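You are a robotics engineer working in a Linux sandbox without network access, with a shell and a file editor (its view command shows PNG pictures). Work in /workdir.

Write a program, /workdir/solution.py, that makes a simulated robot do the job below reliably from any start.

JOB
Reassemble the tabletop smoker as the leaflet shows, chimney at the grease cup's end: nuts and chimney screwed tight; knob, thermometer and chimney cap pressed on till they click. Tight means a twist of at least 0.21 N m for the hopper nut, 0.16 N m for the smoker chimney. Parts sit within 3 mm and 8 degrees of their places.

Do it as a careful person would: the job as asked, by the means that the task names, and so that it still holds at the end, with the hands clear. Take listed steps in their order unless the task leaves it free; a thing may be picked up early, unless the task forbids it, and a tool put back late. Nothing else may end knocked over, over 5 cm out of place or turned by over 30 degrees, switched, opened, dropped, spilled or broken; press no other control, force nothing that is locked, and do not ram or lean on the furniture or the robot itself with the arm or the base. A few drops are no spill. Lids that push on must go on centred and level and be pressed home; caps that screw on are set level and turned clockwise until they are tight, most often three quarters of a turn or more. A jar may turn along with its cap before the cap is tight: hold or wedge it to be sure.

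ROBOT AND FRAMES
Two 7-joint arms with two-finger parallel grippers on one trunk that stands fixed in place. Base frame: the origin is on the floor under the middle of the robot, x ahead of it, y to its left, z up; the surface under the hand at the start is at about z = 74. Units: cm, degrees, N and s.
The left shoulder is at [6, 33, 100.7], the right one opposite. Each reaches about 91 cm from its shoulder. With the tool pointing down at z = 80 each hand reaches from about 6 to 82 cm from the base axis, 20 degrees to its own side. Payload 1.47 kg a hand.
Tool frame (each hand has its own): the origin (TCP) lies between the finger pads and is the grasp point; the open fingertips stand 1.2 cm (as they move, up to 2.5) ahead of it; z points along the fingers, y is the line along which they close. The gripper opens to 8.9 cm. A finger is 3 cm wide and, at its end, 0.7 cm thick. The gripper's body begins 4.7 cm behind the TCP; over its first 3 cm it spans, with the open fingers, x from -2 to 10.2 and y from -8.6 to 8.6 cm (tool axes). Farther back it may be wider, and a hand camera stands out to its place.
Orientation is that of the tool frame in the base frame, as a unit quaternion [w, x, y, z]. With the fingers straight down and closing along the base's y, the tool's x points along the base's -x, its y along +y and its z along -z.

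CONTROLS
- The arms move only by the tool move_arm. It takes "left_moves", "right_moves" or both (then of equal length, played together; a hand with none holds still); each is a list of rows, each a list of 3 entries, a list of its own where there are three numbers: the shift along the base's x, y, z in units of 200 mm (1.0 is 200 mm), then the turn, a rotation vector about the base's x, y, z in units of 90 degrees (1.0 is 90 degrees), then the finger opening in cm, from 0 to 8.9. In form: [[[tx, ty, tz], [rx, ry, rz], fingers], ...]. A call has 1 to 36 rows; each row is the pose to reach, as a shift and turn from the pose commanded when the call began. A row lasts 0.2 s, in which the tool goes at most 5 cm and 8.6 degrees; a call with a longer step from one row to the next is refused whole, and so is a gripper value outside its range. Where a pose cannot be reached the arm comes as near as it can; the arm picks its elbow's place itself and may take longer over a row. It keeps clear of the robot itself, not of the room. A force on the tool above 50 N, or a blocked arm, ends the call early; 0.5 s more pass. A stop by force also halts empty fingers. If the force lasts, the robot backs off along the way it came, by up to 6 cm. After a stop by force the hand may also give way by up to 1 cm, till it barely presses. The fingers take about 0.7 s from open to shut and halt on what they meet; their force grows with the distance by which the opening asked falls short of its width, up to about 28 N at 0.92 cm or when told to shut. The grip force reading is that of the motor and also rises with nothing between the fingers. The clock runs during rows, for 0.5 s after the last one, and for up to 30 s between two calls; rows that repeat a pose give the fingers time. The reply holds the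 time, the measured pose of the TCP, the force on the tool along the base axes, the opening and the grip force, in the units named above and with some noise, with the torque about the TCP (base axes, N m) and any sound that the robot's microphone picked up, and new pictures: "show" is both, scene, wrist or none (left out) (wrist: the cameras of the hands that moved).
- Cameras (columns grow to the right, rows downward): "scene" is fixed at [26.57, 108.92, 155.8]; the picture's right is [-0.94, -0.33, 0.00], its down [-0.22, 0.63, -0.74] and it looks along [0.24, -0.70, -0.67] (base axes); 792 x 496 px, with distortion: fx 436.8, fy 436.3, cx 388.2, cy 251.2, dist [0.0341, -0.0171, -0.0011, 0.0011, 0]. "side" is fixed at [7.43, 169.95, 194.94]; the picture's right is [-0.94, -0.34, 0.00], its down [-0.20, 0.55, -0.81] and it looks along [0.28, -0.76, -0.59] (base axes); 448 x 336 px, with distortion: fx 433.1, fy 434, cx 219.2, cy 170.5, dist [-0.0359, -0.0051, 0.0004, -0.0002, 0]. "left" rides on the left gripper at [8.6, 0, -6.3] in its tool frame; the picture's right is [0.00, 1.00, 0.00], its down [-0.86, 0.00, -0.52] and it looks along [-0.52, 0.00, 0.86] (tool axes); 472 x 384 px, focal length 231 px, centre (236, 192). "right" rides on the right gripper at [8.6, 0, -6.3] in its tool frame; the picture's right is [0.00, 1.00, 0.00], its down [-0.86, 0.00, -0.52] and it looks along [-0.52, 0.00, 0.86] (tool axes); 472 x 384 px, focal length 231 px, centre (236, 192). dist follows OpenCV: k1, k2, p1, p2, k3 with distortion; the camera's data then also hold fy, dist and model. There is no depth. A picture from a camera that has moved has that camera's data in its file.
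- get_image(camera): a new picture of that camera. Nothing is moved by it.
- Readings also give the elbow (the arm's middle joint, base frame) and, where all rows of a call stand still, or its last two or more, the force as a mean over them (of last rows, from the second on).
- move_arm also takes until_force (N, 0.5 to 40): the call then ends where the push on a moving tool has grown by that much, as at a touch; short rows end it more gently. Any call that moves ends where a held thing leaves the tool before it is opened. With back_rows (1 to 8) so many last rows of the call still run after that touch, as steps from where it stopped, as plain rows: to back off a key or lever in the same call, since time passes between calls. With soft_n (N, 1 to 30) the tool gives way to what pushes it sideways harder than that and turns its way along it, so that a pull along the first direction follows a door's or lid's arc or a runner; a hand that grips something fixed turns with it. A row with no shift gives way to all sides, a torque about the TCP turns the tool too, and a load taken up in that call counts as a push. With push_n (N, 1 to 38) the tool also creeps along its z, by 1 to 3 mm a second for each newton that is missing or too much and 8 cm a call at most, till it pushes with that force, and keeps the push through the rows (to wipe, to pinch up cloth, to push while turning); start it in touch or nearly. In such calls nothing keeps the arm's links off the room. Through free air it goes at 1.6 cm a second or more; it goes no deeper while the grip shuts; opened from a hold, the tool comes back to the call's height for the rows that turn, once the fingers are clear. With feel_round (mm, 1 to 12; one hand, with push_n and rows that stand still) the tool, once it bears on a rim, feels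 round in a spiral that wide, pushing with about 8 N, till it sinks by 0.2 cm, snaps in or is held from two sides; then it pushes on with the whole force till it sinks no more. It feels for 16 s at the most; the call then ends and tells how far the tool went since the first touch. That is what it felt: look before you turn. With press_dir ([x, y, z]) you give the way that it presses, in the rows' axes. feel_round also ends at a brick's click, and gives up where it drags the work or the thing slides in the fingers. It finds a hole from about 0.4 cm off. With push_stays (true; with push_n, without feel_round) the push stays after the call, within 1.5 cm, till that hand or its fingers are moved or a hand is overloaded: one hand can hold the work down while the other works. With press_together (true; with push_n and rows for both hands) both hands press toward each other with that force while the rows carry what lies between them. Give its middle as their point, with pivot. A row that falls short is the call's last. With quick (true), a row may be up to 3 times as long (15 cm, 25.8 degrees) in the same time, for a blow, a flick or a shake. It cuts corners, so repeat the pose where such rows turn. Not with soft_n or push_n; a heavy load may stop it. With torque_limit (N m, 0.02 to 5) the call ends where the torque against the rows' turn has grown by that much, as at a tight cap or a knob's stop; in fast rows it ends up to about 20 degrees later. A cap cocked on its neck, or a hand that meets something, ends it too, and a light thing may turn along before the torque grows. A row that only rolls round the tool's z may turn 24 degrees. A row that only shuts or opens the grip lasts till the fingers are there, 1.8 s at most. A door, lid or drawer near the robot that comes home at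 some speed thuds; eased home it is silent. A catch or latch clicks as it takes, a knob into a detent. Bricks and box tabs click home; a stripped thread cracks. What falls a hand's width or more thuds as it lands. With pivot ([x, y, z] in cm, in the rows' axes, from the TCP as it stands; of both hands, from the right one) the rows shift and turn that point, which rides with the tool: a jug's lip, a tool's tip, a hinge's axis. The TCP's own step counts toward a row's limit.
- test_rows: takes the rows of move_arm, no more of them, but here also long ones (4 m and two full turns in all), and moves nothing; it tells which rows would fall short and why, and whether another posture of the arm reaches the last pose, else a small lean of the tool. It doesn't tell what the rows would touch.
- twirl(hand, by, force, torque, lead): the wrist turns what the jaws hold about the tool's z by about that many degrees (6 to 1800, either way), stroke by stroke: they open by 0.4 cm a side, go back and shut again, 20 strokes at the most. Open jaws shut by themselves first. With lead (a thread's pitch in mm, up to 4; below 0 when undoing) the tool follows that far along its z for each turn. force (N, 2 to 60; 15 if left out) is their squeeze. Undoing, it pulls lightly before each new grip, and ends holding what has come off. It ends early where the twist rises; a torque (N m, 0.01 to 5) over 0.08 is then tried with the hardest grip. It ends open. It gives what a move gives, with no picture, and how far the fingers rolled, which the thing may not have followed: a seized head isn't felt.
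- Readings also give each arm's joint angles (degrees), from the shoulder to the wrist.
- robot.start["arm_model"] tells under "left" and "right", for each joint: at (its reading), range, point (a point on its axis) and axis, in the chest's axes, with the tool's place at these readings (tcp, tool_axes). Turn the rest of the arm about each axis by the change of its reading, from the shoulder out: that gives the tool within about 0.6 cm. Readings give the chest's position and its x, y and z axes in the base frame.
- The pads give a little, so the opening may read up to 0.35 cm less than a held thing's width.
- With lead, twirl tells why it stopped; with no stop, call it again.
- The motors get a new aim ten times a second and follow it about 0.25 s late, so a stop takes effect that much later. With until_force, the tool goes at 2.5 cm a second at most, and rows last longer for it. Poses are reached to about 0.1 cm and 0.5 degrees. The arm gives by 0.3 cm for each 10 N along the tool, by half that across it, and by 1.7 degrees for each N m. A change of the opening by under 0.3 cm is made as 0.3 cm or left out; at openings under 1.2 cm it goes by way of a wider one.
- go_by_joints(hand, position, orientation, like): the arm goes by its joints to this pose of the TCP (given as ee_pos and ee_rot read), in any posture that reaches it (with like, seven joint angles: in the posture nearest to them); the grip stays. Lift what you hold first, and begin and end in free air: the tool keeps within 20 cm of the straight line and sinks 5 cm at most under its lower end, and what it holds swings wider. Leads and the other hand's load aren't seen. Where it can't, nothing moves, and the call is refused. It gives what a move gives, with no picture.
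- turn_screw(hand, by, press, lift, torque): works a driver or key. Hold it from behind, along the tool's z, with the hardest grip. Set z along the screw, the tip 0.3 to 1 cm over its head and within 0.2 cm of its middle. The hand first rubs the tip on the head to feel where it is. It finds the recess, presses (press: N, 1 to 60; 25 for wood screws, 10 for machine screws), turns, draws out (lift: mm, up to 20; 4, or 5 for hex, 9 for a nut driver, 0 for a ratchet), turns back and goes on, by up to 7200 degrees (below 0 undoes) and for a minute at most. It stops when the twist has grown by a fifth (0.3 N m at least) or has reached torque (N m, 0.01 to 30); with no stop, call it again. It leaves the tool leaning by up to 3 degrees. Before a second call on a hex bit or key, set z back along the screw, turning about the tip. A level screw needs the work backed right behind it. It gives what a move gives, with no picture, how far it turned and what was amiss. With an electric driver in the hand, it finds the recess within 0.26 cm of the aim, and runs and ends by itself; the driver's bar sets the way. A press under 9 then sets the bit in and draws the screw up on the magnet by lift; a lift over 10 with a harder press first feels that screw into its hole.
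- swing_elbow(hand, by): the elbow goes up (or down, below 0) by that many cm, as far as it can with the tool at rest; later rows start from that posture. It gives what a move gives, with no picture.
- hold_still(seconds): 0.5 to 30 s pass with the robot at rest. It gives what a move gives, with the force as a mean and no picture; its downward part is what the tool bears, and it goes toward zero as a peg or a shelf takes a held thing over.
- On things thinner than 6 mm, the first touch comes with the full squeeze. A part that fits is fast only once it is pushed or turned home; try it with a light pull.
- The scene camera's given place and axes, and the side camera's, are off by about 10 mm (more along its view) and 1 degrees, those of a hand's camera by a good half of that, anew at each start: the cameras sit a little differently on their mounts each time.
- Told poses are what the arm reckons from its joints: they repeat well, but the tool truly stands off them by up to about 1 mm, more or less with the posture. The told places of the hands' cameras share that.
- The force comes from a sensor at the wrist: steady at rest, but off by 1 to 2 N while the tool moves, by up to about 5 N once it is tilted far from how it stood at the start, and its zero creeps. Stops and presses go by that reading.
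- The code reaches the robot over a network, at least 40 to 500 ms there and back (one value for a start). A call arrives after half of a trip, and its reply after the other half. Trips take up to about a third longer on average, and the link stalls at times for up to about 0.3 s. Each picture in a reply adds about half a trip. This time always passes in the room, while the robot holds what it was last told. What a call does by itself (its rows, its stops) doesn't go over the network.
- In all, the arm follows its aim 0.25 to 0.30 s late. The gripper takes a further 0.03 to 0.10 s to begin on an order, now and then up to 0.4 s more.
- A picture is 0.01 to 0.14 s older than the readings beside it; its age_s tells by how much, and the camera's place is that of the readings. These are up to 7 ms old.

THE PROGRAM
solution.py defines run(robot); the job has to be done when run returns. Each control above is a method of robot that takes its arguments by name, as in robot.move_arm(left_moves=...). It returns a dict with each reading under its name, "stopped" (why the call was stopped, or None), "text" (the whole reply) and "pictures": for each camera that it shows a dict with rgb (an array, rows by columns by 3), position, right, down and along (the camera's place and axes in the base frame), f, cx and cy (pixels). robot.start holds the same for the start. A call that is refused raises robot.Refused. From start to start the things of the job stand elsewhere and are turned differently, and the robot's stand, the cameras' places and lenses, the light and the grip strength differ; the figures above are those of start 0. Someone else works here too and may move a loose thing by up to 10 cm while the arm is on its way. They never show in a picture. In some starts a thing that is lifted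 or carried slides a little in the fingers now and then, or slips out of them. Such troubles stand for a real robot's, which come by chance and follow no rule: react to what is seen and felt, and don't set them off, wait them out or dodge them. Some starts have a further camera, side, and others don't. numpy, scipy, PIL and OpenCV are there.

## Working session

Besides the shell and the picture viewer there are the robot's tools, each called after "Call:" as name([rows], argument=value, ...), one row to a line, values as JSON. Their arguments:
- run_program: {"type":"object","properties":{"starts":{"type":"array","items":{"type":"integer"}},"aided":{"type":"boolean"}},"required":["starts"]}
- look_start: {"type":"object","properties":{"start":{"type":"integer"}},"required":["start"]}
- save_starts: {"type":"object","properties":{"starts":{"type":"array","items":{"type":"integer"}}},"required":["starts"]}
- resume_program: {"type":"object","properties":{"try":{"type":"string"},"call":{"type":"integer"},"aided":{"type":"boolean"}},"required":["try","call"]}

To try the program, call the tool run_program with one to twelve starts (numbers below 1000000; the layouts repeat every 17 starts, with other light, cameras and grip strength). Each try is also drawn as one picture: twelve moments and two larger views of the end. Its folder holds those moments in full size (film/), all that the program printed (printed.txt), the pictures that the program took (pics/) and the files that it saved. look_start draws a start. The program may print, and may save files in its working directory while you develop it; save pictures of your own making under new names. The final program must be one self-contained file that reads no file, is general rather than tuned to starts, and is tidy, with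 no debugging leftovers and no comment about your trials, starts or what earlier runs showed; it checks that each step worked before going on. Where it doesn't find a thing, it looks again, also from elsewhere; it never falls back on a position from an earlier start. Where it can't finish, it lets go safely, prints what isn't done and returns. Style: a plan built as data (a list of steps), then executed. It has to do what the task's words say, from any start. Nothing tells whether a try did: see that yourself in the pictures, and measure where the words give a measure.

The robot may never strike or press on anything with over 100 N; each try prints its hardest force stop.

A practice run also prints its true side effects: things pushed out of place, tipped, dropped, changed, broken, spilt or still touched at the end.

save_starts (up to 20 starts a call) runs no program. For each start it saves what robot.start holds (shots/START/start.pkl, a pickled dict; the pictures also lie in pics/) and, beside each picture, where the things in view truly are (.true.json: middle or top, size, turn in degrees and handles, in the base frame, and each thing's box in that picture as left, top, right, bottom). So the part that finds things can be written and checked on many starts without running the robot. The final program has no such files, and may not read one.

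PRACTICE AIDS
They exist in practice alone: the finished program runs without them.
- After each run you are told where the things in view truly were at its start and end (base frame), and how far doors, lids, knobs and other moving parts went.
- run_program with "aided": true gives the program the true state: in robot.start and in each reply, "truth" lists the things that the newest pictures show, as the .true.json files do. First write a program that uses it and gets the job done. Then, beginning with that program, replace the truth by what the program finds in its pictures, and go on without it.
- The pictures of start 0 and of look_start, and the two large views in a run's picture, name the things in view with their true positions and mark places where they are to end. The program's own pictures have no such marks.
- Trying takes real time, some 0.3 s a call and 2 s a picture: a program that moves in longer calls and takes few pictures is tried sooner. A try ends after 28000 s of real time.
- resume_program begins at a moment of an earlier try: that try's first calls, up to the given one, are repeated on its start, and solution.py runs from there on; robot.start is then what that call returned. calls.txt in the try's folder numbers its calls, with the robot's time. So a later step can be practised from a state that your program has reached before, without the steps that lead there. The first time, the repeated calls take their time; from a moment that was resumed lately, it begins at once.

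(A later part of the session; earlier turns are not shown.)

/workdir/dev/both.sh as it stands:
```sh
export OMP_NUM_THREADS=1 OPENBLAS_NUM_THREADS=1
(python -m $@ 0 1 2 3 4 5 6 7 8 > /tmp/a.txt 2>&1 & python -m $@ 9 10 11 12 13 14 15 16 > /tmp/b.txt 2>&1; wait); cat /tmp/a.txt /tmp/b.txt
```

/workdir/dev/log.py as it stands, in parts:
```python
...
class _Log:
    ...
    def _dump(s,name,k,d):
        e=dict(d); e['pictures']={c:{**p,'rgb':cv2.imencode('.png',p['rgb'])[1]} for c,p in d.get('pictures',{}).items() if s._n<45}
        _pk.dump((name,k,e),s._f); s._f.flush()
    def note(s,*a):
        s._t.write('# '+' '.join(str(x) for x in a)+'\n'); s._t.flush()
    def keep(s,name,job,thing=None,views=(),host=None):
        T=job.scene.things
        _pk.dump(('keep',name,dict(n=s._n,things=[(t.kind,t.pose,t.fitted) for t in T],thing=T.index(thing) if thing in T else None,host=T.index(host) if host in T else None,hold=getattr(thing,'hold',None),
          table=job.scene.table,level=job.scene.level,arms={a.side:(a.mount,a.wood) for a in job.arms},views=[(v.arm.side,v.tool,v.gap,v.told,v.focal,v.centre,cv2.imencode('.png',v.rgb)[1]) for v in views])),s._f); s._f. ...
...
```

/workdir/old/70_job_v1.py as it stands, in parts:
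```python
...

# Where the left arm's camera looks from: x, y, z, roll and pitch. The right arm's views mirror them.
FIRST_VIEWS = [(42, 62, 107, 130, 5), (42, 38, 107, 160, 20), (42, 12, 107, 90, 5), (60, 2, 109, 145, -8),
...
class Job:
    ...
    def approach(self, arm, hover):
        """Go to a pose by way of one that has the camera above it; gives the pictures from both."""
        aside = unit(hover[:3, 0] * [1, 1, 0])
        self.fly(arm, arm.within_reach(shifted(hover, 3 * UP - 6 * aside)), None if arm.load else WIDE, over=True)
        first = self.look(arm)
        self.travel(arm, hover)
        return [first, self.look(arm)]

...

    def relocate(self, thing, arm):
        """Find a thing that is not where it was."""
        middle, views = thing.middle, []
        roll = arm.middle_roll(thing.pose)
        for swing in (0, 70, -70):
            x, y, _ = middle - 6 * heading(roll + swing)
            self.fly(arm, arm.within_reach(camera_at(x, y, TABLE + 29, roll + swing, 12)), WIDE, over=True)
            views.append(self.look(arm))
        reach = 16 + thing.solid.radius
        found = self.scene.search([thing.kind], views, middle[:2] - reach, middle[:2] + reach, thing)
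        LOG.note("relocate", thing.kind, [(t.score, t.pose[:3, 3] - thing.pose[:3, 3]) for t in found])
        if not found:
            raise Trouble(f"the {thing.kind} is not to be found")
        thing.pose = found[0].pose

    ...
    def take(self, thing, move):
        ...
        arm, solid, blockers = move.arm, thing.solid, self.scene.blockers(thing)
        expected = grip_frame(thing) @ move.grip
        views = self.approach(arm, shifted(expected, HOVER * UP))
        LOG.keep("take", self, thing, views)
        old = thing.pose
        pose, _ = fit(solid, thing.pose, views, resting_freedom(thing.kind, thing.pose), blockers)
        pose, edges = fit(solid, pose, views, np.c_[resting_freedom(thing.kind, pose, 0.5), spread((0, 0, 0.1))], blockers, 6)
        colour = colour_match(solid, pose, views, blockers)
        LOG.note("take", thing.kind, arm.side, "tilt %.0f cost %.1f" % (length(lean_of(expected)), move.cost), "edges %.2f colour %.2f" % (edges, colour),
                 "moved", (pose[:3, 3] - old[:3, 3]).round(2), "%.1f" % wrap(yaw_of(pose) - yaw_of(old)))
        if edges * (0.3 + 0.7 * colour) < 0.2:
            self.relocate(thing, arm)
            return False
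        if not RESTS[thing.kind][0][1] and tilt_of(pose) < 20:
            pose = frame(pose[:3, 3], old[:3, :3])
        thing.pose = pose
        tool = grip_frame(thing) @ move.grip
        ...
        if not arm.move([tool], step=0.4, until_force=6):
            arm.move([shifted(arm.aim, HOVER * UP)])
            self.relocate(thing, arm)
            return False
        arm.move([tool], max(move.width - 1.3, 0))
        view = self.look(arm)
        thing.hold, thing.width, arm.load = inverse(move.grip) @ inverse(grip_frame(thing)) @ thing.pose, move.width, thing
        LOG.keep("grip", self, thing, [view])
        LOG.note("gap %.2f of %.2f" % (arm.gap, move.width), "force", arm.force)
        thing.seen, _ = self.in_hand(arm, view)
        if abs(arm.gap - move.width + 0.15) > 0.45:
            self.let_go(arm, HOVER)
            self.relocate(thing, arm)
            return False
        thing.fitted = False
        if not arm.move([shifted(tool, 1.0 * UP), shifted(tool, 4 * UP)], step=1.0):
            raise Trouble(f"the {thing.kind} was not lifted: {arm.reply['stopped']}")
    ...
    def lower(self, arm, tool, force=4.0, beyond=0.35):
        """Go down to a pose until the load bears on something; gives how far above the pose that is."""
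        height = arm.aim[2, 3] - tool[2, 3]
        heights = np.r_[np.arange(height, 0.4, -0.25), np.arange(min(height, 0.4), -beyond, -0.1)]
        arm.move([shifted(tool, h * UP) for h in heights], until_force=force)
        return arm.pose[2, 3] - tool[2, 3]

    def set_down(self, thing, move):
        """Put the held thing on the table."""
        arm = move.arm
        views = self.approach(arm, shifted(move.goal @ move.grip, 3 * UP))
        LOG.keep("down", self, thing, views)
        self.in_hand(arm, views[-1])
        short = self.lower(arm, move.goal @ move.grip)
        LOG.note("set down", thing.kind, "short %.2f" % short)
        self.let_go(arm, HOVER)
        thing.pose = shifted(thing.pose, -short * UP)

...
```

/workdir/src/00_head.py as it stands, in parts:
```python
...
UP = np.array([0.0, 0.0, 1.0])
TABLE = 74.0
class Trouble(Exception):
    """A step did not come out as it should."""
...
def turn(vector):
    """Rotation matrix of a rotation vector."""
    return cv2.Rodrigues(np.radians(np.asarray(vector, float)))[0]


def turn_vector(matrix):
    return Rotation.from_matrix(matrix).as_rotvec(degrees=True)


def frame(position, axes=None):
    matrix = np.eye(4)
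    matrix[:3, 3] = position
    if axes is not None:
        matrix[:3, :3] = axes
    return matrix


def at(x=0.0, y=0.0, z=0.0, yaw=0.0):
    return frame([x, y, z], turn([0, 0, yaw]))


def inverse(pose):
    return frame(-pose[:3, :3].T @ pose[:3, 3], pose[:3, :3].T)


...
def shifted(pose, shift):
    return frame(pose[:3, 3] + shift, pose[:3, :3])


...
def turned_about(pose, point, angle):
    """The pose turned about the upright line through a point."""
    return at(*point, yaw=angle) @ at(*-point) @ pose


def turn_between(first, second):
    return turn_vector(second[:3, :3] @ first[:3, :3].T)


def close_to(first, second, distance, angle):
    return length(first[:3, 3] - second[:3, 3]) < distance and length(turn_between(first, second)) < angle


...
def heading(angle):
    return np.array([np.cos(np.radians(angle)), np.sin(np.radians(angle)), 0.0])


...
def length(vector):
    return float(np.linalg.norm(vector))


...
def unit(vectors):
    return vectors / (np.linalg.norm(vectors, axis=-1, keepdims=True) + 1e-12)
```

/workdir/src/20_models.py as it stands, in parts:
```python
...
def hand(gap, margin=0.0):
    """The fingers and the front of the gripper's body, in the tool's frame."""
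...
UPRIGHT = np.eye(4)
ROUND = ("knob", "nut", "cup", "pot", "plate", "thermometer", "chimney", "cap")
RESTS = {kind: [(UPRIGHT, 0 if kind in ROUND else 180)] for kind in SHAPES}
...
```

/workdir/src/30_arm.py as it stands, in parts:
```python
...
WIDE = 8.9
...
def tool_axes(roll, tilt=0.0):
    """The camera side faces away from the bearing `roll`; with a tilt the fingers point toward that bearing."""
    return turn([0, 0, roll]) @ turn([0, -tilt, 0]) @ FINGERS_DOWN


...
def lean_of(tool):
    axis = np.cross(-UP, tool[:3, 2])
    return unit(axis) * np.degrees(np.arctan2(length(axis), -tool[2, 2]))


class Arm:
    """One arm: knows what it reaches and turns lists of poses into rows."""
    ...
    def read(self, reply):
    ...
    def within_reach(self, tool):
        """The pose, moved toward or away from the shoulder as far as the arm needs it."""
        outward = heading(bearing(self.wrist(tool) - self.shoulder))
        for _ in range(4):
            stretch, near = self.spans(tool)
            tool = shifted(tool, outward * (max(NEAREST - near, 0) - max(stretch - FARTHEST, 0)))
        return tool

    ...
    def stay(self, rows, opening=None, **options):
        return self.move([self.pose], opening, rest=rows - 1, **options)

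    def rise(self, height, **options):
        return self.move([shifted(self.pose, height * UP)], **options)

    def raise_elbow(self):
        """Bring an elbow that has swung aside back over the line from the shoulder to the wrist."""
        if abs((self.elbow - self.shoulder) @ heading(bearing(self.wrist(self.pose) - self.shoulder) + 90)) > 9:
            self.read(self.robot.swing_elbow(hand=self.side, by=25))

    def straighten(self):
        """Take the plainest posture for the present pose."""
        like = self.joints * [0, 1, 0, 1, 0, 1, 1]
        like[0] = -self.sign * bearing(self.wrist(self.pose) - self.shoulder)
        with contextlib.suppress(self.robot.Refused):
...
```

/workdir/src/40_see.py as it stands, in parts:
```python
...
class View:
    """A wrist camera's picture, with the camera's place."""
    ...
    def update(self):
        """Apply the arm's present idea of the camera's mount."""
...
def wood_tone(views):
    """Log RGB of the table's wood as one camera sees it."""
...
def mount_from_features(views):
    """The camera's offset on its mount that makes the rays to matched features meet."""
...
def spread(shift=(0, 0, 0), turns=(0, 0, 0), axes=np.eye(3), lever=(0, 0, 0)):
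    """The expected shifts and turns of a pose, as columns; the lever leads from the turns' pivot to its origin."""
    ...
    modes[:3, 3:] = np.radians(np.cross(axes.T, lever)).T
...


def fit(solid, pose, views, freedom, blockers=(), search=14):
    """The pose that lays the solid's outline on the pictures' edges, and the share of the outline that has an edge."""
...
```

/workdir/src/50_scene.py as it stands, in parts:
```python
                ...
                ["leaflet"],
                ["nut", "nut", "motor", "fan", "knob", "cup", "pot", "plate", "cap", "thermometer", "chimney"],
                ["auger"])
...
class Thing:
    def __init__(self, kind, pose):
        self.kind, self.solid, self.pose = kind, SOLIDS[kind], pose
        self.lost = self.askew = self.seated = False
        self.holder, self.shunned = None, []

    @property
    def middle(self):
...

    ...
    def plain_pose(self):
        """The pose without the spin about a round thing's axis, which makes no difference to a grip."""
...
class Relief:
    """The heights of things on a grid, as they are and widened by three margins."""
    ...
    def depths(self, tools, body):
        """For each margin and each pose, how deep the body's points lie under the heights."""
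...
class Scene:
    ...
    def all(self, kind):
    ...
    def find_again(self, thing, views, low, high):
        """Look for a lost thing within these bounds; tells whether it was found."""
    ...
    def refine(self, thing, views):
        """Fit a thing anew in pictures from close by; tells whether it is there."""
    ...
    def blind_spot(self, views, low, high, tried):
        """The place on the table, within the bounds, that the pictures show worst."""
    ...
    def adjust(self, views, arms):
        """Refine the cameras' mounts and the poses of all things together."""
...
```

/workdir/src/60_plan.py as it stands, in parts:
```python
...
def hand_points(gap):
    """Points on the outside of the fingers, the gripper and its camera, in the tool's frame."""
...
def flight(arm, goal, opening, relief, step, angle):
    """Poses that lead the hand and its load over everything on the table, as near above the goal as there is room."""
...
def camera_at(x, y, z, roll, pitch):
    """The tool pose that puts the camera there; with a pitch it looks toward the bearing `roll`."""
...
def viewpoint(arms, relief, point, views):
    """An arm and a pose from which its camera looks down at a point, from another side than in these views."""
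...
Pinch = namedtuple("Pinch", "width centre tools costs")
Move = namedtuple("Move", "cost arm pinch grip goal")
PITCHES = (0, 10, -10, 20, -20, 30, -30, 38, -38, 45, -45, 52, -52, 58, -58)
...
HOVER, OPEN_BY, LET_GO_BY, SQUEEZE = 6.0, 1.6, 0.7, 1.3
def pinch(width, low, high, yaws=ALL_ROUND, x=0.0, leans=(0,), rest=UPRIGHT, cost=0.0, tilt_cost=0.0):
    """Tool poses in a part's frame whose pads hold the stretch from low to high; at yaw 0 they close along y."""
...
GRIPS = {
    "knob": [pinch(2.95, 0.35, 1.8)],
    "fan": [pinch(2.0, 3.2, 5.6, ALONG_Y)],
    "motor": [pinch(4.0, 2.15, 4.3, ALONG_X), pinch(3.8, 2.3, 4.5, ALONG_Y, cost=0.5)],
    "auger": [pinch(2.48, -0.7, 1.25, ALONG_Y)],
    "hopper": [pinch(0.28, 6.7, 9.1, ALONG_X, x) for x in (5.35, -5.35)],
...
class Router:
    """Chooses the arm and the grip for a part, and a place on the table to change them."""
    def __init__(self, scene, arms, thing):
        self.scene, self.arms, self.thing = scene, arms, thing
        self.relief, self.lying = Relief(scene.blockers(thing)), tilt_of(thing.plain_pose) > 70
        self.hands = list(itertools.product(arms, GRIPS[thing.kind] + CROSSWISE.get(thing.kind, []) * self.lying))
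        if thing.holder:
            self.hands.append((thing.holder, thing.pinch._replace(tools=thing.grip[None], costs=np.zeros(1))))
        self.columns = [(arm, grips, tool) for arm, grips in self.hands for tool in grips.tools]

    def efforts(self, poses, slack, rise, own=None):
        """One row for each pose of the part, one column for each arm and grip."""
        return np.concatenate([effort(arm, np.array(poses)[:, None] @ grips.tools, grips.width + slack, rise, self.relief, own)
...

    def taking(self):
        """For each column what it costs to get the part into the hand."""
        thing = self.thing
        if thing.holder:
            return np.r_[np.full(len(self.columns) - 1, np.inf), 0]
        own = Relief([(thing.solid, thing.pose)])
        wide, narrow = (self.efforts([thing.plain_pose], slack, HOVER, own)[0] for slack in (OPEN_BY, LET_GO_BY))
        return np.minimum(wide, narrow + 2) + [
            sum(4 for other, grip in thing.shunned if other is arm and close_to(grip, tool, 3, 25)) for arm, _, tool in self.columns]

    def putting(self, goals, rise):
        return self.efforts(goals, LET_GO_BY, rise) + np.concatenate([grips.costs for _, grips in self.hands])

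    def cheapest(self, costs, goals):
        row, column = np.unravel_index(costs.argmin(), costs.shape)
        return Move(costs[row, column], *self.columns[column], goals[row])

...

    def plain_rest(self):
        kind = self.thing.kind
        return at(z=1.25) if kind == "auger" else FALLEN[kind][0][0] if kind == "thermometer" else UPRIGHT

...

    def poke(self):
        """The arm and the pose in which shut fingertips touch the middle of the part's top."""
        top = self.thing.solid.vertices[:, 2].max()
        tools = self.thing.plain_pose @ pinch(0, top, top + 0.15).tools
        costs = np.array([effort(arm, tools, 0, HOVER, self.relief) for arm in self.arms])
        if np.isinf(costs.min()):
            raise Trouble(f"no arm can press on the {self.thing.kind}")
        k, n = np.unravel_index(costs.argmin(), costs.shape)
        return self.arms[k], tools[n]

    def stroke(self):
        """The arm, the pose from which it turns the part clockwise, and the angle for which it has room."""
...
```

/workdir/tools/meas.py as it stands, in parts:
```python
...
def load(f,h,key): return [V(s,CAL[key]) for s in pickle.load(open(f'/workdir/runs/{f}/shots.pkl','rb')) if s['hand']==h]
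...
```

View /workdir/v/a.png

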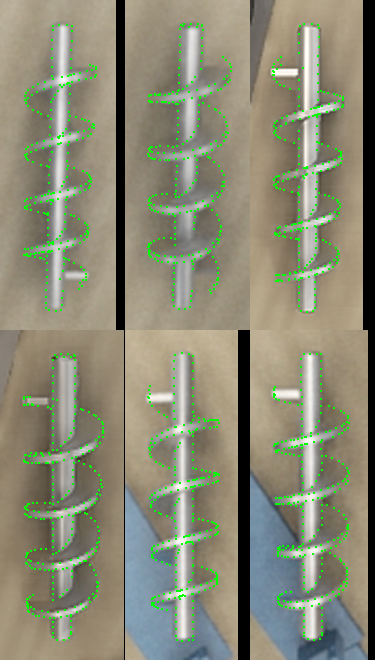

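```bash
cd /workdir; cat > src/70_job.py <<'EOF'


# ---------------------------------------------------------------- the plan
# Each step seats a part on its host. The part goes straight down from `rise` over its seat and has found its way in
# when it stops less than `slack` above it. `click` marks a press fit.

Thread = namedtuple("Thread", "pitch turns torque")
Step = namedtuple("Step", "kind host seat rise slack click thread", defaults=(0.25, False, None))
PLAN = [
    Step("knob", "smoker", at(28.3, -7.3, 7.0), 2.2, 0.6, click=True),
    Step("fan", "smoker", at(28.3, 8.2, 7.0), 2.3),
    Step("motor", "smoker", at(28.3, 0, 7.0), 2.1),
    Step("auger", "smoker", at(19.5, 0, 5.9), 3.0),
    Step("hopper", "smoker", at(19.5, 0, 7.4), 3.4),
    Step("nut", "smoker", at(19.5, 9.2, 14.45), 2.9, 1.2, thread=Thread(0.125, 6, 0.21)),
    Step("nut", "smoker", at(19.5, -9.2, 14.45), 2.9, 1.2, thread=Thread(0.125, 6, 0.21)),
    Step("guard", "hopper", at(z=6.1), 4.0),
    Step("cover", "hopper", at(z=8.6), 1.8),
    Step("cup", "smoker", at(-16.8, 0, 2.8), 2.9),
    Step("pot", "smoker", at(z=3.0), 2.0),
    Step("plate", "pot", at(z=0.4), 4.3),
    Step("baffle", "smoker", at(z=3.0), 5.0),
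    Step("pan", "smoker", at(z=9.6), 5.0),
    Step("grate", "smoker", at(6.37, 0, 11.6), 3.0),
    Step("grate", "smoker", at(-6.37, 0, 11.6), 3.0),
    Step("hood", "smoker", at(0, 0, 12.8, 180), 4.0),
    Step("thermometer", "hood", at(-8.8, 1.2, 4.2), 4.0, 2.2, click=True),
    Step("chimney", "hood", at(9.2, -1.2, 6.6), 2.5, 0.95, thread=Thread(0.18, 3, 0.16)),
    Step("cap", "chimney", at(z=7.1), 2.5, 0.9, click=True),
]

# Where the left arm's camera looks from: x, y, z, roll and pitch. The right arm's views mirror them.
FIRST_VIEWS = [(38, 62, 107, 130, 5), (40, 38, 107, 160, 20), (42, 12, 107, 90, 5), (60, 2, 109, 145, -8),
               (63, 18, 107, 230, -5), (72, 16, 107, 170, -22), (72, 36, 107, 190, -15), (66, 60, 107, 200, -15)]
TOUCHES = [0.17 * heading(a) for a in range(0, 360, 60)] + [0.34 * heading(a) for a in range(15, 360, 30)]
ATTEMPTS = 7


class Hands:
    """The two arms at work over the table: moving, looking, taking and putting."""

    def __init__(self, robot):
        self.scene = Scene()
        self.arms = [Arm(robot, side) for side in ("left", "right")]

    # ---- moving and looking

    def fly(self, arm, goal, opening=None):
        """Bring the hand to a pose, or as near above it as there is room, with the other arm out of the way."""
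        for other in self.arms:
            if other is not arm and not other.parked:
                self.park(other)
        self.travel(arm, goal, opening)

    def park(self, arm):
        self.travel(arm, frame([32, arm.sign * 58, 104], tool_axes(180 + arm.sign * 20)))
        arm.parked = True

    def travel(self, arm, goal, opening=None):
        step, angle = (2.8, 6.0) if arm.load else (6.0, 14.0)
        relief, opening = Relief(self.scene.blockers()), arm.opening if opening is None or arm.load else opening
        if opening > arm.opening:
            depth = relief.depths(arm.pose[None], hand_points(opening))[Relief.NEAR, 0] + 0.5
            if depth > 0:
                arm.rise(depth)
        for attempt in range(3):
            path = flight(arm, goal, max(opening, arm.gap) if arm.load else opening, relief, step, angle)
            arrived = arm.move(path, opening, step=1.5 * step, angle=1.2 * angle, quick=not arm.load)
            self.check_load(arm)
            if arm.reply["stopped"]:
                raise Trouble(f"the {arm.side} hand was {arm.reply['stopped']}")
            arm.raise_elbow()
            if arrived:
                return
            LOG.note("SHORTFALL", arm.side, (path[-1][:3, 3] - arm.pose[:3, 3]).round(1), turn_between(arm.pose, path[-1]).round(), arm.joints)
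            if attempt == 1 and not arm.load:
                arm.rise(6)
                arm.straighten()
        raise Trouble(f"the {arm.side} arm does not reach that far")

    def check_load(self, arm):
        thing = arm.load
        if thing and arm.gap - arm.opening < min(0.5, thing.pinch.width / 2):
            thing.pose = at(*(arm.pose @ thing.hold)[:2, 3], self.scene.level)
            thing.holder, thing.lost, arm.load = None, True, None
            raise Trouble(f"the {thing.kind} slipped out of the fingers")

    def look(self, arm):
        arm.stay(2, show="wrist")
        self.check_load(arm)
        return View(arm)

    def approach(self, arm, hover):
        """Go to a pose by way of one that has the camera above it; gives the pictures from both."""
        aside = unit(hover[:3, 0] * [1, 1, 0])
        self.fly(arm, arm.within_reach(shifted(hover, 3 * UP - 6 * aside)), WIDE)
        first = self.look(arm)
        self.fly(arm, hover)
        if arm.load:
            self.come_down(arm, hover)
        return [first, self.look(arm)]

    def come_down(self, arm, tool, opening=None):
        """Go straight down to a pose through what should be free air; tells whether it was."""
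        above = shifted(tool, max(arm.pose[2, 3] - tool[2, 3], 0) * UP)
        if opening is not None or not close_to(arm.pose, above, 0.3, 2):
            arm.move([above], opening, step=1.0, angle=4, rest=3)
        arm.move([tool], step=0.45, until_force=7)
        self.check_load(arm)
        return close_to(arm.pose, tool, 0.35, 4)

    def look_over(self, views, low, high, count):
        """Add pictures of the places, within the bounds, that the given pictures show worst."""
        tried = []
        for _ in range(count):
            tried.append(self.scene.blind_spot(views, low, high, tried))
            arm, tool = viewpoint(self.arms, Relief(self.scene.blockers()), tried[-1], views)
            if tool is not None:
                with contextlib.suppress(Trouble):
                    self.fly(arm, tool, WIDE)
                    views.append(self.look(arm))

    def survey(self):
        """Calibrate the cameras and find the smoker and its parts."""
        scene, views = self.scene, []
        for arm in self.arms:
            for x, y, z, roll, pitch in FIRST_VIEWS:
                with contextlib.suppress(Trouble):
                    self.fly(arm, arm.within_reach(camera_at(x, arm.sign * y, z, arm.sign * roll, pitch)))
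                    views.append(self.look(arm))
            own = [view for view in views if view.arm is arm]
            arm.mount = mount_from_features(own)
            for view in own:
                view.update()
            arm.wood = wood_tone(own)
        for looks in (5, 5, 0):
            if scene.survey(views) or not looks:
                break
            self.look_over(views, scene.table.min(0), scene.table.max(0), looks)
        scene.adjust(views, self.arms)
        LOG.keep("survey", self, None, views)

    def relocate(self, thing):
        """Find a lost thing: round about its last place, then all over the table."""
        views, table = [], self.scene.table
        reach = 17 + thing.solid.radius
        near = thing.middle[:2] - reach, thing.middle[:2] + reach
        whole = table.min(0) - 4, table.max(0) + 4
        for bounds, looks in ((near, 4), (near, 3), (whole, 10)):
            self.look_over(views, *bounds, looks)
            LOG.keep("relocate", self, thing, views)
            if self.scene.find_again(thing, views, *bounds):
                return
        raise Trouble(f"the {thing.kind} is not to be found")

    # ---- taking and putting

    def take(self, thing, move):
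        """Grip a thing and lift it, unless it lies so far from where it was that the move has to be planned anew."""
        arm, width, planned = move.arm, move.pinch.width, thing.plain_pose @ move.grip
        LOG.note("take", thing.kind, arm.side, "tilt %.0f cost %.1f" % (length(lean_of(planned)), move.cost))
        views = self.approach(arm, shifted(planned, HOVER * UP))
        LOG.keep("take", self, thing, views)
        thing.lost = True
        if not self.scene.refine(thing, views):
            raise Trouble(f"the {thing.kind} is not where it was")
        tool = thing.plain_pose @ move.grip
        if not close_to(tool, planned, 1.0, 8):
            thing.lost = False
            return
        if not self.come_down(arm, tool, move.opening):
            raise Trouble(f"the fingers met something on their way down to the {thing.kind}")
        arm.stay(1, width - SQUEEZE)
        view = self.look(arm)
        LOG.note("gap %.2f of %.2f" % (arm.gap, width), "force", arm.force)
        if not max(width - 0.3, width / 2) < arm.gap < width + 0.3:
            arm.stay(2, move.opening)
            raise Trouble(f"the fingers did not close on the {thing.kind}")
        thing.lost, thing.askew, thing.holder, arm.load = False, False, arm, thing
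        thing.pinch, thing.spin, thing.grip = move.pinch, inverse(thing.plain_pose) @ thing.pose, move.grip
        thing.seen = self.in_hand(view, thing.hold)
        LOG.keep("grip", self, thing, [view])
        lifted = arm.rise(2.0, step=0.4, until_force=15)
        self.check_load(arm)
        if not lifted:
            self.let_go(arm)
            thing.askew = True
            raise Trouble(f"the {thing.kind} is caught on something")

    def in_hand(self, view, hold):
        """How the held thing appears in the tool's frame; it may slide down, and a large one swing, in the fingers."""
        thing, pose, closing = view.arm.load, view.tool @ hold, view.tool[:3, 1]
        level = unit(np.cross(closing, UP))
        swing = (5, 6, 0.3) if thing.kind == "hood" else (0, 3 * (thing.solid.radius > 4.5), 0)
        lever = pose[:3, 3] - carry(pose @ inverse(thing.spin), thing.pinch.centre)
        freedom = spread((0.06, 0.03, 0.25), swing, np.array([level, closing, np.cross(level, closing)]).T, lever)
        for _ in range(2):
            pose, _ = fit(thing.solid, pose, [view], freedom, self.scene.blockers())
        return inverse(view.tool) @ pose

    def follow_slide(self, thing, views):
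        """Allow for a shift in the fingers that both pictures agree on."""
        centre, changes = carry(inverse(thing.grip), thing.pinch.centre), [np.zeros(6)]
        for view in views:
            change = self.in_hand(view, thing.seen) @ inverse(thing.seen)
            changes.append(np.r_[carry(change, centre) - centre, turn_vector(change[:3, :3])])
        shift, swing = np.median(changes, 0).reshape(2, 3)
        LOG.note("SLIDE", thing.kind, np.round(changes[1], 2), np.round(changes[2], 2))
        change = frame(centre + shift * (length(shift) > 0.12), turn(swing * (length(swing) > 2))) @ frame(-centre)
        thing.grip, thing.seen = thing.grip @ inverse(change), change @ thing.seen

    def lower(self, arm, tool):
        """Go down to a pose until the load bears on something; gives how far above the pose that is."""
        heights = np.arange(arm.pose[2, 3] - tool[2, 3], -0.7, -0.14)
        arm.move([shifted(tool, height * UP) for height in [*heights, -0.7]], until_force=4)
        self.check_load(arm)
        return arm.pose[2, 3] - tool[2, 3]

    def let_go(self, arm):
        thing = arm.load
        thing.pose, thing.holder, arm.load = arm.pose @ thing.hold, None, None
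        arm.stay(2, arm.gap + LET_GO_BY)
        arm.rise(2.5, step=0.8)

    def set_down(self, thing, spot):
        """Put the held thing on the table."""
        arm = thing.holder
        self.follow_slide(thing, self.approach(arm, shifted(spot @ thing.grip, 3 * UP)))
        self.come_down(arm, shifted(spot @ thing.grip, 2 * UP))
        short = self.lower(arm, spot @ thing.grip)
        LOG.note("DOWN", thing.kind, "short %.2f" % short, "tilt %.0f" % length(lean_of(arm.pose)), spot[:2, 3])
        self.let_go(arm)
        thing.pose = spot @ thing.spin

    def free_hands(self):
        """Put down whatever is held, on a free spot if one can be reached, and lift the hands clear."""
        for arm in self.arms:
            if arm.load:
                with contextlib.suppress(Trouble):
                    self.set_down(arm.load, Router(self.scene, self.arms, arm.load).aside().goal)
            if arm.load:
                arm.load.lost = True
                arm.rise(-25, step=0.3, until_force=4)
                self.let_go(arm)


class Job(Hands):
    """The steps of the assembly."""

    def assign(self):
        """The smoker, and a part for each step of the plan; a part that was not seen starts out as lost."""
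        spare, parts = list(self.scene.things), []
        for kind in ["smoker"] + [step.kind for step in PLAN]:
            found = [thing for thing in spare if thing.kind == kind]
            if found:
                spare.remove(found[0])
            elif kind == "smoker":
                raise Trouble("the smoker is not to be found")
            else:
                found = [Thing(kind, at(*self.scene.table.mean(0), TABLE))]
                found[0].lost = True
                self.scene.things += found
            parts.append(found[0])
        return parts[1:]

    def persist(self, thing, action):
        """Try an action on a part until it works, looking for the part whenever it has been lost."""
        for attempts_left in range(ATTEMPTS)[::-1]:
            try:
                if thing.lost:
                    self.relocate(thing)
                return action()
            except Trouble as trouble:
                LOG.note("TROUBLE", trouble)
                if not attempts_left:
                    raise
                print(f"Trying again: {trouble}.")
                self.free_hands()

    def carry(self, thing, choose):
        """Take a part by the move that `choose` picks from a router; gives the move chosen with the part in hand."""
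        for _ in range(5):
            move = choose(Router(self.scene, self.arms, thing))
            if thing.holder:
                return move
            thing.shunned.append((move.arm, move.grip))
            self.take(thing, move)
            thing.shunned.pop()
        raise Trouble(f"the {thing.kind} does not stay where it is seen")

    def clear_way(self, parts):
        """Bring forward the parts that the growing smoker would put out of reach."""
        future, poses = Scene(), {"smoker": self.scene.all("smoker")[0].pose}
        future.things, hemmed_in = list(self.scene.things), []
        for step, thing in zip(PLAN, parts):
            if not thing.lost and Router(future, self.arms, thing).taking().min() > 9:
                hemmed_in += [thing] * int(Router(self.scene, self.arms, thing).taking().min() < 20)
            poses[step.kind] = poses[step.host] @ step.seat
            future.things[future.things.index(thing)] = Thing(step.kind, poses[step.kind])
        LOG.note("HEMMED", [t.kind for t in hemmed_in])
        return hemmed_in

    def bring_forward(self, thing):
        self.set_down(thing, self.carry(thing, Router.aside).goal)

    def install(self, step, thing):
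        host = self.scene.all(step.host)[0]
        period = 20 if step.kind in ROUND else RESTS[step.kind][0][1]
        for _ in range(5):
            if thing.seated:
                break
            goals = [host.pose @ step.seat @ at(yaw=angle) for angle in range(0, 360, period)]
            move = self.carry(thing, lambda router: router.next_move(goals, step.rise))
            if any(move.goal is goal for goal in goals):
                self.seat(thing, step, host, inverse(host.pose) @ move.goal)
            else:
                self.set_down(thing, move.goal)
        else:
            raise Trouble(f"the {step.kind} does not get to its place")
        seat = host.pose @ step.seat
        if step.click:
            self.press(thing, seat)
        if step.thread:
            self.screw(thing, seat, step.thread)
        thing.pose[2, 3] = seat[2, 3]

    def seat(self, thing, step, host, place):
        """Put the held part in its place on the host, and see that it lies there."""
        arm = thing.holder
        for other in self.arms:
            other.clicked = False
        for _ in range(2):
            views = self.approach(arm, shifted(host.pose @ place @ thing.grip, step.rise * UP))
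            LOG.keep("seat", self, thing, views, host)
            self.follow_slide(thing, views)
            blockers = self.scene.blockers(host) + [(thing.solid, view.tool @ thing.hold) for view in views]
            before = host.pose @ place
            host.pose, edges = fit(host.solid, host.pose, views, spread((0.12, 0.12, 0.02), (0, 0, 0.3)), blockers, 6)
            LOG.note("HOST", host.kind, "edges %.2f" % edges, ((host.pose @ place)[:3, 3] - before[:3, 3]).round(2), "tilt %.0f" % length(lean_of(arm.pose)))
            tool = host.pose @ place @ thing.grip
            self.come_down(arm, shifted(tool, step.rise * UP), arm.opening)
            if self.settle(arm, tool, step.slack):
                break
            arm.rise(step.rise, step=0.6)
        else:
            thing.shunned.append((arm, thing.grip))
            raise Trouble(f"the {thing.kind} does not go into its place")
        self.let_go(arm)
        thing.seated = bool(step.click or step.thread) or self.lies_at(thing, arm, host.pose @ place)
        if not thing.seated:
            raise Trouble(f"the {thing.kind} lies askew")

    def settle(self, arm, tool, slack):
        """Lower the load to its seat and feel for the way in where it bears on a rim; tells whether it went in."""
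        def short():
            return arm.pose[2, 3] - tool[2, 3]

        def touch_about():
            for offset in TOUCHES:
                arm.move([shifted(arm.pose, 0.3 * UP), shifted(tool, offset + (short() + 0.3) * UP)], rest=1)
                if self.lower(arm, shifted(tool, offset)) < slack:
                    break
                LOG.note("TOUCH", offset[:2].round(2), "%.2f" % short())

        def feel_round():
            arm.move([shifted(arm.pose, 0.3 * UP), shifted(tool, (short() + 0.3) * UP)], rest=1)
            self.lower(arm, tool)
            arm.stay(2, push_n=8, feel_round=3.5, press_dir=[0, 0, -1])
            self.check_load(arm)

        self.lower(arm, tool)
        LOG.note("SEAT", arm.load.kind, "short %.2f" % short(), arm.force)
        for search in (touch_about, feel_round):
            if short() > slack:
                search()
                LOG.note("SEARCH", arm.load.kind, search.__name__, "short %.2f" % short(), (arm.pose[:2, 3] - tool[:2, 3]).round(2))
        return short() <= slack

    def lies_at(self, thing, arm, seat):
        """Look whether a part that has been let go lies in its seat."""
        views = self.approach(arm, shifted(arm.pose, (HOVER - 2.5) * UP))
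        LOG.keep("check", self, thing, views)
        thing.askew = True
        thing.lost = not self.scene.refine(thing, views)
        LOG.note("CHECK", thing.kind, (thing.pose[:3, 3] - seat[:3, 3]).round(2), turn_between(Thing(thing.kind, seat).plain_pose, thing.plain_pose).round(1))
        if thing.lost or not close_to(thing.plain_pose, Thing(thing.kind, seat).plain_pose, 0.45, 5.5):
            return False
        thing.pose, thing.askew = frame(thing.pose[:3, 3], seat[:3, :3]), False
        return True

    def press(self, thing, seat):
        """Press a part home with the shut fingertips until it clicks."""
        arm, tool = Router(self.scene, self.arms, thing).poke()
        for force in (30, 36, 40):
            if any(other.clicked for other in self.arms):
                return
            self.fly(arm, shifted(tool, 2 * UP), 0)
            self.come_down(arm, shifted(tool, 0.6 * UP))
            arm.move([shifted(tool, (seat[2, 3] - thing.pose[2, 3] - 1.7) * UP)], step=0.12, until_force=force)
            LOG.note("PRESS", thing.kind, force, arm.clicked, "%.2f" % (arm.pose[2, 3] - tool[2, 3] + thing.pose[2, 3] - seat[2, 3]))
            arm.move([shifted(tool, 2 * UP)], step=1.0)
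        if not arm.clicked:
            thing.seated, thing.askew = False, True
            raise Trouble(f"the {thing.kind} does not click")

    def screw(self, thing, seat, thread):
        """Turn a part clockwise, stroke by stroke, until it is tight."""
        arm, start, span = Router(self.scene, self.arms, thing).stroke()
        width, axis, margins = GRIPS[thing.kind][0].width, thing.pose[:3, 3].copy(), [0.02, 0.04, 0.06]
        LOG.note("SCREW", thing.kind, arm.side, "span", span, "tilt %.0f" % length(lean_of(start)), "high %.2f" % (axis[2] - seat[2, 3]))

        def grip(angle, sink=0.0):
            return shifted(turned_about(start, axis, -angle), thing.pose[:3, 3] - axis - sink * UP)

        self.fly(arm, shifted(start, 3 * UP), width + OPEN_BY)
        if not self.come_down(arm, start, width + LET_GO_BY):
            raise Trouble(f"the fingers met something on their way down to the {thing.kind}")
        arm.stay(3)
        idle_force, idle_torque, angle = arm.force, arm.torque, 0.0
        for count in range(int(600 * thread.turns / span) + 4):
            back = [grip(a) for a in np.linspace(angle, 0, 2 + int(angle / 22))]
            arm.move(back, width + LET_GO_BY, width - SQUEEZE, angle=24, rest=2, quick=True)
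            if abs(arm.gap - width) > 0.3:
                arm.stay(2, width + LET_GO_BY)
                thing.seated, thing.lost = False, True
                raise Trouble(f"the fingers did not close on the {thing.kind}")
            first_roll, angles = arm.roll, np.linspace(0, span, 1 + int(np.ceil(span / 12)))[1:]
            free = arm.move([grip(a, 0.03 + thread.pitch * a / 360) for a in angles], angle=24, torque_limit=0.14)
            LOG.note("STROKE", count, free, "%.0f" % (first_roll - arm.roll), (arm.force - idle_force).round(1), "%.2f" % (arm.torque - idle_torque)[2], "z %.2f" % (thing.pose[2, 3] - seat[2, 3]), (thing.pose[:2, 3] - axis[:2]).round(2))
            thing.pose[:2, 3] += np.clip(0.007 * (arm.force - idle_force)[:2], -0.04, 0.04)
            for _ in range(0 if free else 5):
                arm.move([turned_about(arm.pose, thing.pose[:3, 3], -2.5)], rest=2)
                lever = (arm.pose[:3, 3] - thing.pose[:3, 3]) / 100
                twist = (arm.torque - idle_torque + np.cross(lever, arm.force - idle_force))[2]
                LOG.note("CREEP", "%.2f" % twist)
                if twist > thread.torque + margins[-1]:
                    arm.stay(2, width + LET_GO_BY)
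                    arm.rise(2.5, step=0.8)
                    return
            if not free and twist > thread.torque / 2 and len(margins) > 1:
                margins.pop()
            angle = first_roll - arm.roll
            thing.pose[2, 3] = max(thing.pose[2, 3] - thread.pitch * angle / 360, seat[2, 3])
        arm.stay(2, width + LET_GO_BY)
        raise Trouble(f"the {thing.kind} does not get tight")


def run(robot):
    job, done = Job(robot), 0
    try:
        job.survey()
        parts = job.assign()
        for thing in job.clear_way(parts):
            job.persist(thing, lambda: job.bring_forward(thing))
        for step, thing in zip(PLAN, parts):
            job.persist(thing, lambda: job.install(step, thing))
            done += 1
        print("The smoker is assembled.")
    except (Trouble, robot.Refused) as trouble:
        print(f"Stopped: {trouble}. Not fitted: {', '.join(step.kind for step in PLAN[done:])}.")
    for action in (job.free_hands, *[lambda arm=arm: job.park(arm) for arm in job.arms]):
        with contextlib.suppress(Trouble, robot.Refused):
            action()
EOF
python - <<'EOF'
p='/workdir/src/60_plan.py'; s=open(p).read()
s=s.replace('"cost arm pinch grip goal")','"cost arm pinch grip opening goal")')
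a=s.index('    def taking(self)'); b=s.index('    def putting(')
s=s[:a]+'''    def taking(self):
        """For each column what it costs to get the part into the hand; the fingers open less where room is short."""
        thing = self.thing
        if thing.holder:
            return np.r_[np.full(len(self.columns) - 1, np.inf), 0]
        own = Relief([(thing.solid, thing.pose)])
        wide, narrow = (self.efforts([thing.plain_pose], slack, HOVER, own)[0] for slack in (OPEN_BY, LET_GO_BY))
        self.slacks = np.where(wide < narrow + 2, OPEN_BY, LET_GO_BY)
        return np.minimum(wide, narrow + 2) + [
            sum(3 for other, grip in thing.shunned if other is arm and close_to(grip, tool, 3, 25)) for arm, _, tool in self.columns]

'''+s[b:]
s=s.replace('''for tool in grips.tools]

    def efforts''','''for tool in grips.tools]
        self.slacks = np.full(len(self.columns), OPEN_BY)

    def efforts''')
s=s.replace('''        return Move(costs[row, column], *self.columns[column], goals[row])''','''        arm, grips, tool = self.columns[column]
        return Move(costs[row, column], arm, grips, tool, grips.width + self.slacks[column], goals[row])''')
a=s.index('    def plain_rest(self)'); b=s.index('    def poke(self)')
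s=s[:a]+'''    def rest(self):
        """How the part goes on the table if it is to stay on its side, or else upright."""
        if not self.lying:
            return RESTS[self.thing.kind][0][0]
        solid, pose = self.thing.solid, frame([0, 0, 0], self.thing.plain_pose[:3, :3])
        return shifted(pose, -np.r_[carry(pose, solid.middle)[:2], carry(pose, solid.vertices)[:, 2].min()])

    def aside(self):
        """The move that puts the part on a free spot within easy reach."""
        spots = self.spots(self.rest())
        move = self.cheapest(self.taking() + self.efforts(spots, OPEN_BY, HOVER), spots)
        if np.isinf(move.cost):
            raise Trouble(f"no arm can put the {self.thing.kind} aside")
        return move

    def route(self, goals, rise):
        """The move to one of the goals, or else to a spot on the table from which they are reached."""
        taking, putting = self.taking(), self.putting(goals, rise)
        move = self.cheapest(taking + putting, goals)
        if move.cost > (20 if self.thing.holder else 8):
            spots = self.spots(self.rest())
            there = self.efforts(spots, OPEN_BY, HOVER)
            away = np.array([length(spot[:3, 3] - self.thing.pose[:3, 3]) / 40 for spot in spots])
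            relay = self.cheapest(taking + there + ((there + putting.min(0)).min(1) + away + 4)[:, None], spots)
            move = min(move, relay, key=score_of)
        if np.isinf(move.cost):
            raise Trouble(f"no arm can bring the {self.thing.kind} to its place")
        return move

    def next_move(self, goals, rise):
        """As `route`, but a part that lies on its side is stood up first."""
        return self.route(self.spots(UPRIGHT), HOVER) if self.lying else self.route(goals, rise)

'''+s[b:]
s=s.replace("if move.cost > (20 if self.thing.holder else 8):","if move.cost > 6:")
open(p,'w').write(s)
p='/workdir/src/50_scene.py'; s=open(p).read()
s=s.replace('''        self.holder, self.shunned = None, []

''','''        self.shunned = []
        # While it is held: the arm, the kind of pinch, the tool's pose in the plain frame, the thing's own pose in
        # that frame, and how it appeared in the tool's frame when it was gripped.
        self.holder = self.pinch = self.grip = self.spin = self.seen = None

    @property
    def hold(self):
        """The held thing's pose in the tool's frame."""
        return inverse(self.grip) @ self.spin

''')
open(p,'w').write(s)
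p='/workdir/dev/log.py'; s=open(p).read()
s=s.replace("t.fitted) for t in T]","t.seated) for t in T]").replace("hold=getattr(thing,'hold',None)","hold=thing.hold if thing is not None and thing.grip is not None else None,flags=[(t.lost,t.askew,t.holder and t.holder.side) for t in T]")
s=s.replace("if s._n<45}","if s._n<0}")
open(p,'w').write(s)
EOF
cat > dev/plan.py <<'EOF'
from dev.lib import *
import sys
def do(s):
    sc,arms,views=scene(s); arms=list(arms.values()); out=[]; t=time.time()
    job=Job.__new__(Job); job.scene=sc; job.arms=arms; parts=job.assign()
    for th in job.clear_way(parts):
        m=Router(sc,arms,th).aside(); out.append('FWD %s %s%.0f(%.0f)->%s'%(th.kind,m.arm.side[0],length(lean_of(th.plain_pose@m.grip)),m.cost,m.goal[:2,3])); th.pose=m.goal
    for step,th in zip(PLAN,parts):
        kind=step.kind; host=sc.all(step.host)[0]
        goals=[host.pose@step.seat@at(yaw=a) for a in range(0,360,20 if kind in ROUND else RESTS[kind][0][1])]; txt=kind+':'; worst=0
        for hop in range(4):
            try:
                if th.lost: raise Trouble
                m=Router(sc,arms,th).next_move(goals,step.rise); worst=max(worst,m.cost)
                t0=length(lean_of(th.plain_pose@m.grip))
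                th.holder,th.pinch,th.grip=m.arm,m.pinch,m.grip
                m=Router(sc,arms,th).next_move(goals,step.rise); th.holder=None
            except Trouble: txt+='FAIL'; th.pose=goals[0]; th.holder=None; break
            t1=length(lean_of(m.goal@m.grip)); txt+='%s%s(%.0f)'%(m.arm.side[0],'%.0f'%t0+('/%.0f'%t1 if abs(t1-t0)>3 else '') if t0>1 else '',worst); th.pose=m.goal
            if any(m.goal is g for g in goals): break
        try:
            if step.click: a,tl=Router(sc,arms,th).poke(); txt+='P%s%.0f'%(a.side[0],length(lean_of(tl))) if length(lean_of(tl))>11 else ''
            if step.thread: a,tl,sp=Router(sc,arms,th).stroke(); txt+='S%s%.0f~%d'%(a.side[0],length(lean_of(tl)),sp) if sp<150 else ''
        except Trouble: txt+='NOFASTEN'
        if len(txt)>len(kind)+7 or worst>5 or 'FAIL' in txt: out.append(txt)
    print(s,'%.0fs'%(time.time()-t),' '.join(out),flush=True)
for s in sys.argv[1:]: do(int(s))
EOF
sh dev/both.sh dev.det
```

```text
0 18+2s True lvl 74.05 sm [60.03 18.91] -90.1 BAD [('auger', [0.3, -0.3], 0)] weak []
1 18+2s True lvl 73.98 sm [55.02 13.99] -90.0 BAD [] weak [('hood', 0.33), ('thermometer', 0.37), ('chimney', 0.37)]
2 16+2s True lvl 74.03 sm [65.03 19.03] -90.0 BAD [('auger', [-0.5, 0.1], 0)] weak []
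3 18+2s True lvl 73.96 sm [65.06  8.95] -90.1 BAD [('auger', [-0.3, 0.1], 0)] weak []
4 17+2s True lvl 74.03 sm [55.05 14.02] -89.9 BAD [] weak []
5 17+2s  lvl 73.95 sm [50.04 19.  ] -90.0 BAD [('auger', [-0.2, -0.4], 0), ('grate', [0.6, -0.1], 0)] weak [('pot', 0.37), ('chimney', 0.24)]
6 18+2s True lvl 73.98 sm [54.92  8.98] -90.0 BAD [] weak []
7 16+2s  lvl 73.96 sm [55.03 13.97] -90.1 BAD [('auger', [67.1, -42.9], 0)] weak [('cradle', 0.37), ('auger', 0.17)]
8 17+2s True lvl 74.04 sm [60.09 13.94] -90.0 BAD [('auger', [0.3, -0.1], 0)] weak []
9 17+2s True lvl 73.97 sm [54.96 14.02] -90.0 BAD [('auger', [-0.0, 0.5], 0)] weak [('thermometer', 0.36), ('pot', 0.35)]
10 18+2s True lvl 74.02 sm [54.98 18.97] -90.0 BAD [('auger', [-0.5, 0.2], 0)] weak []
11 19+2s True lvl 74.02 sm [59.93  9.02] -90.0 BAD [('auger', [-0.2, -0.4], 0)] weak [('thermometer', 0.36), ('chimney', 0.35), ('pot', 0.35)]
12 18+2s  lvl 73.92 sm [69.95 19.06] -90.0 BAD [('auger', [0.0, 0.5], 0), ('hood', [-0.2, 0.2], 0)] weak [('stand', 0.3), ('chimney', 0.33), ('cap', 0.15)]
13 15+2s True lvl 73.94 sm [49.94 18.98] -90.0 BAD [] weak []
14 14+2s True lvl 73.98 sm [50.02  9.11] -89.9 BAD [('auger', [-0.4, 0.2], 0)] weak []
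15 17+2s  lvl 73.99 sm [54.94  8.84] -90.1 BAD [('auger', [0.6, -2.2], 52), ('plate', [-0.1, -0.2], 0)] weak [('cradle', 0.37), ('leaflet', 0.34), ('chimney', 0.37), ('thermometer', 0.3), ('auger', 0.23)]
16 15+2s  lvl 74.01 sm [65.04  4.03] -90.1 BAD [('auger', [-0.9, 3.0], 71)] weak [('auger', 0.21)]
```

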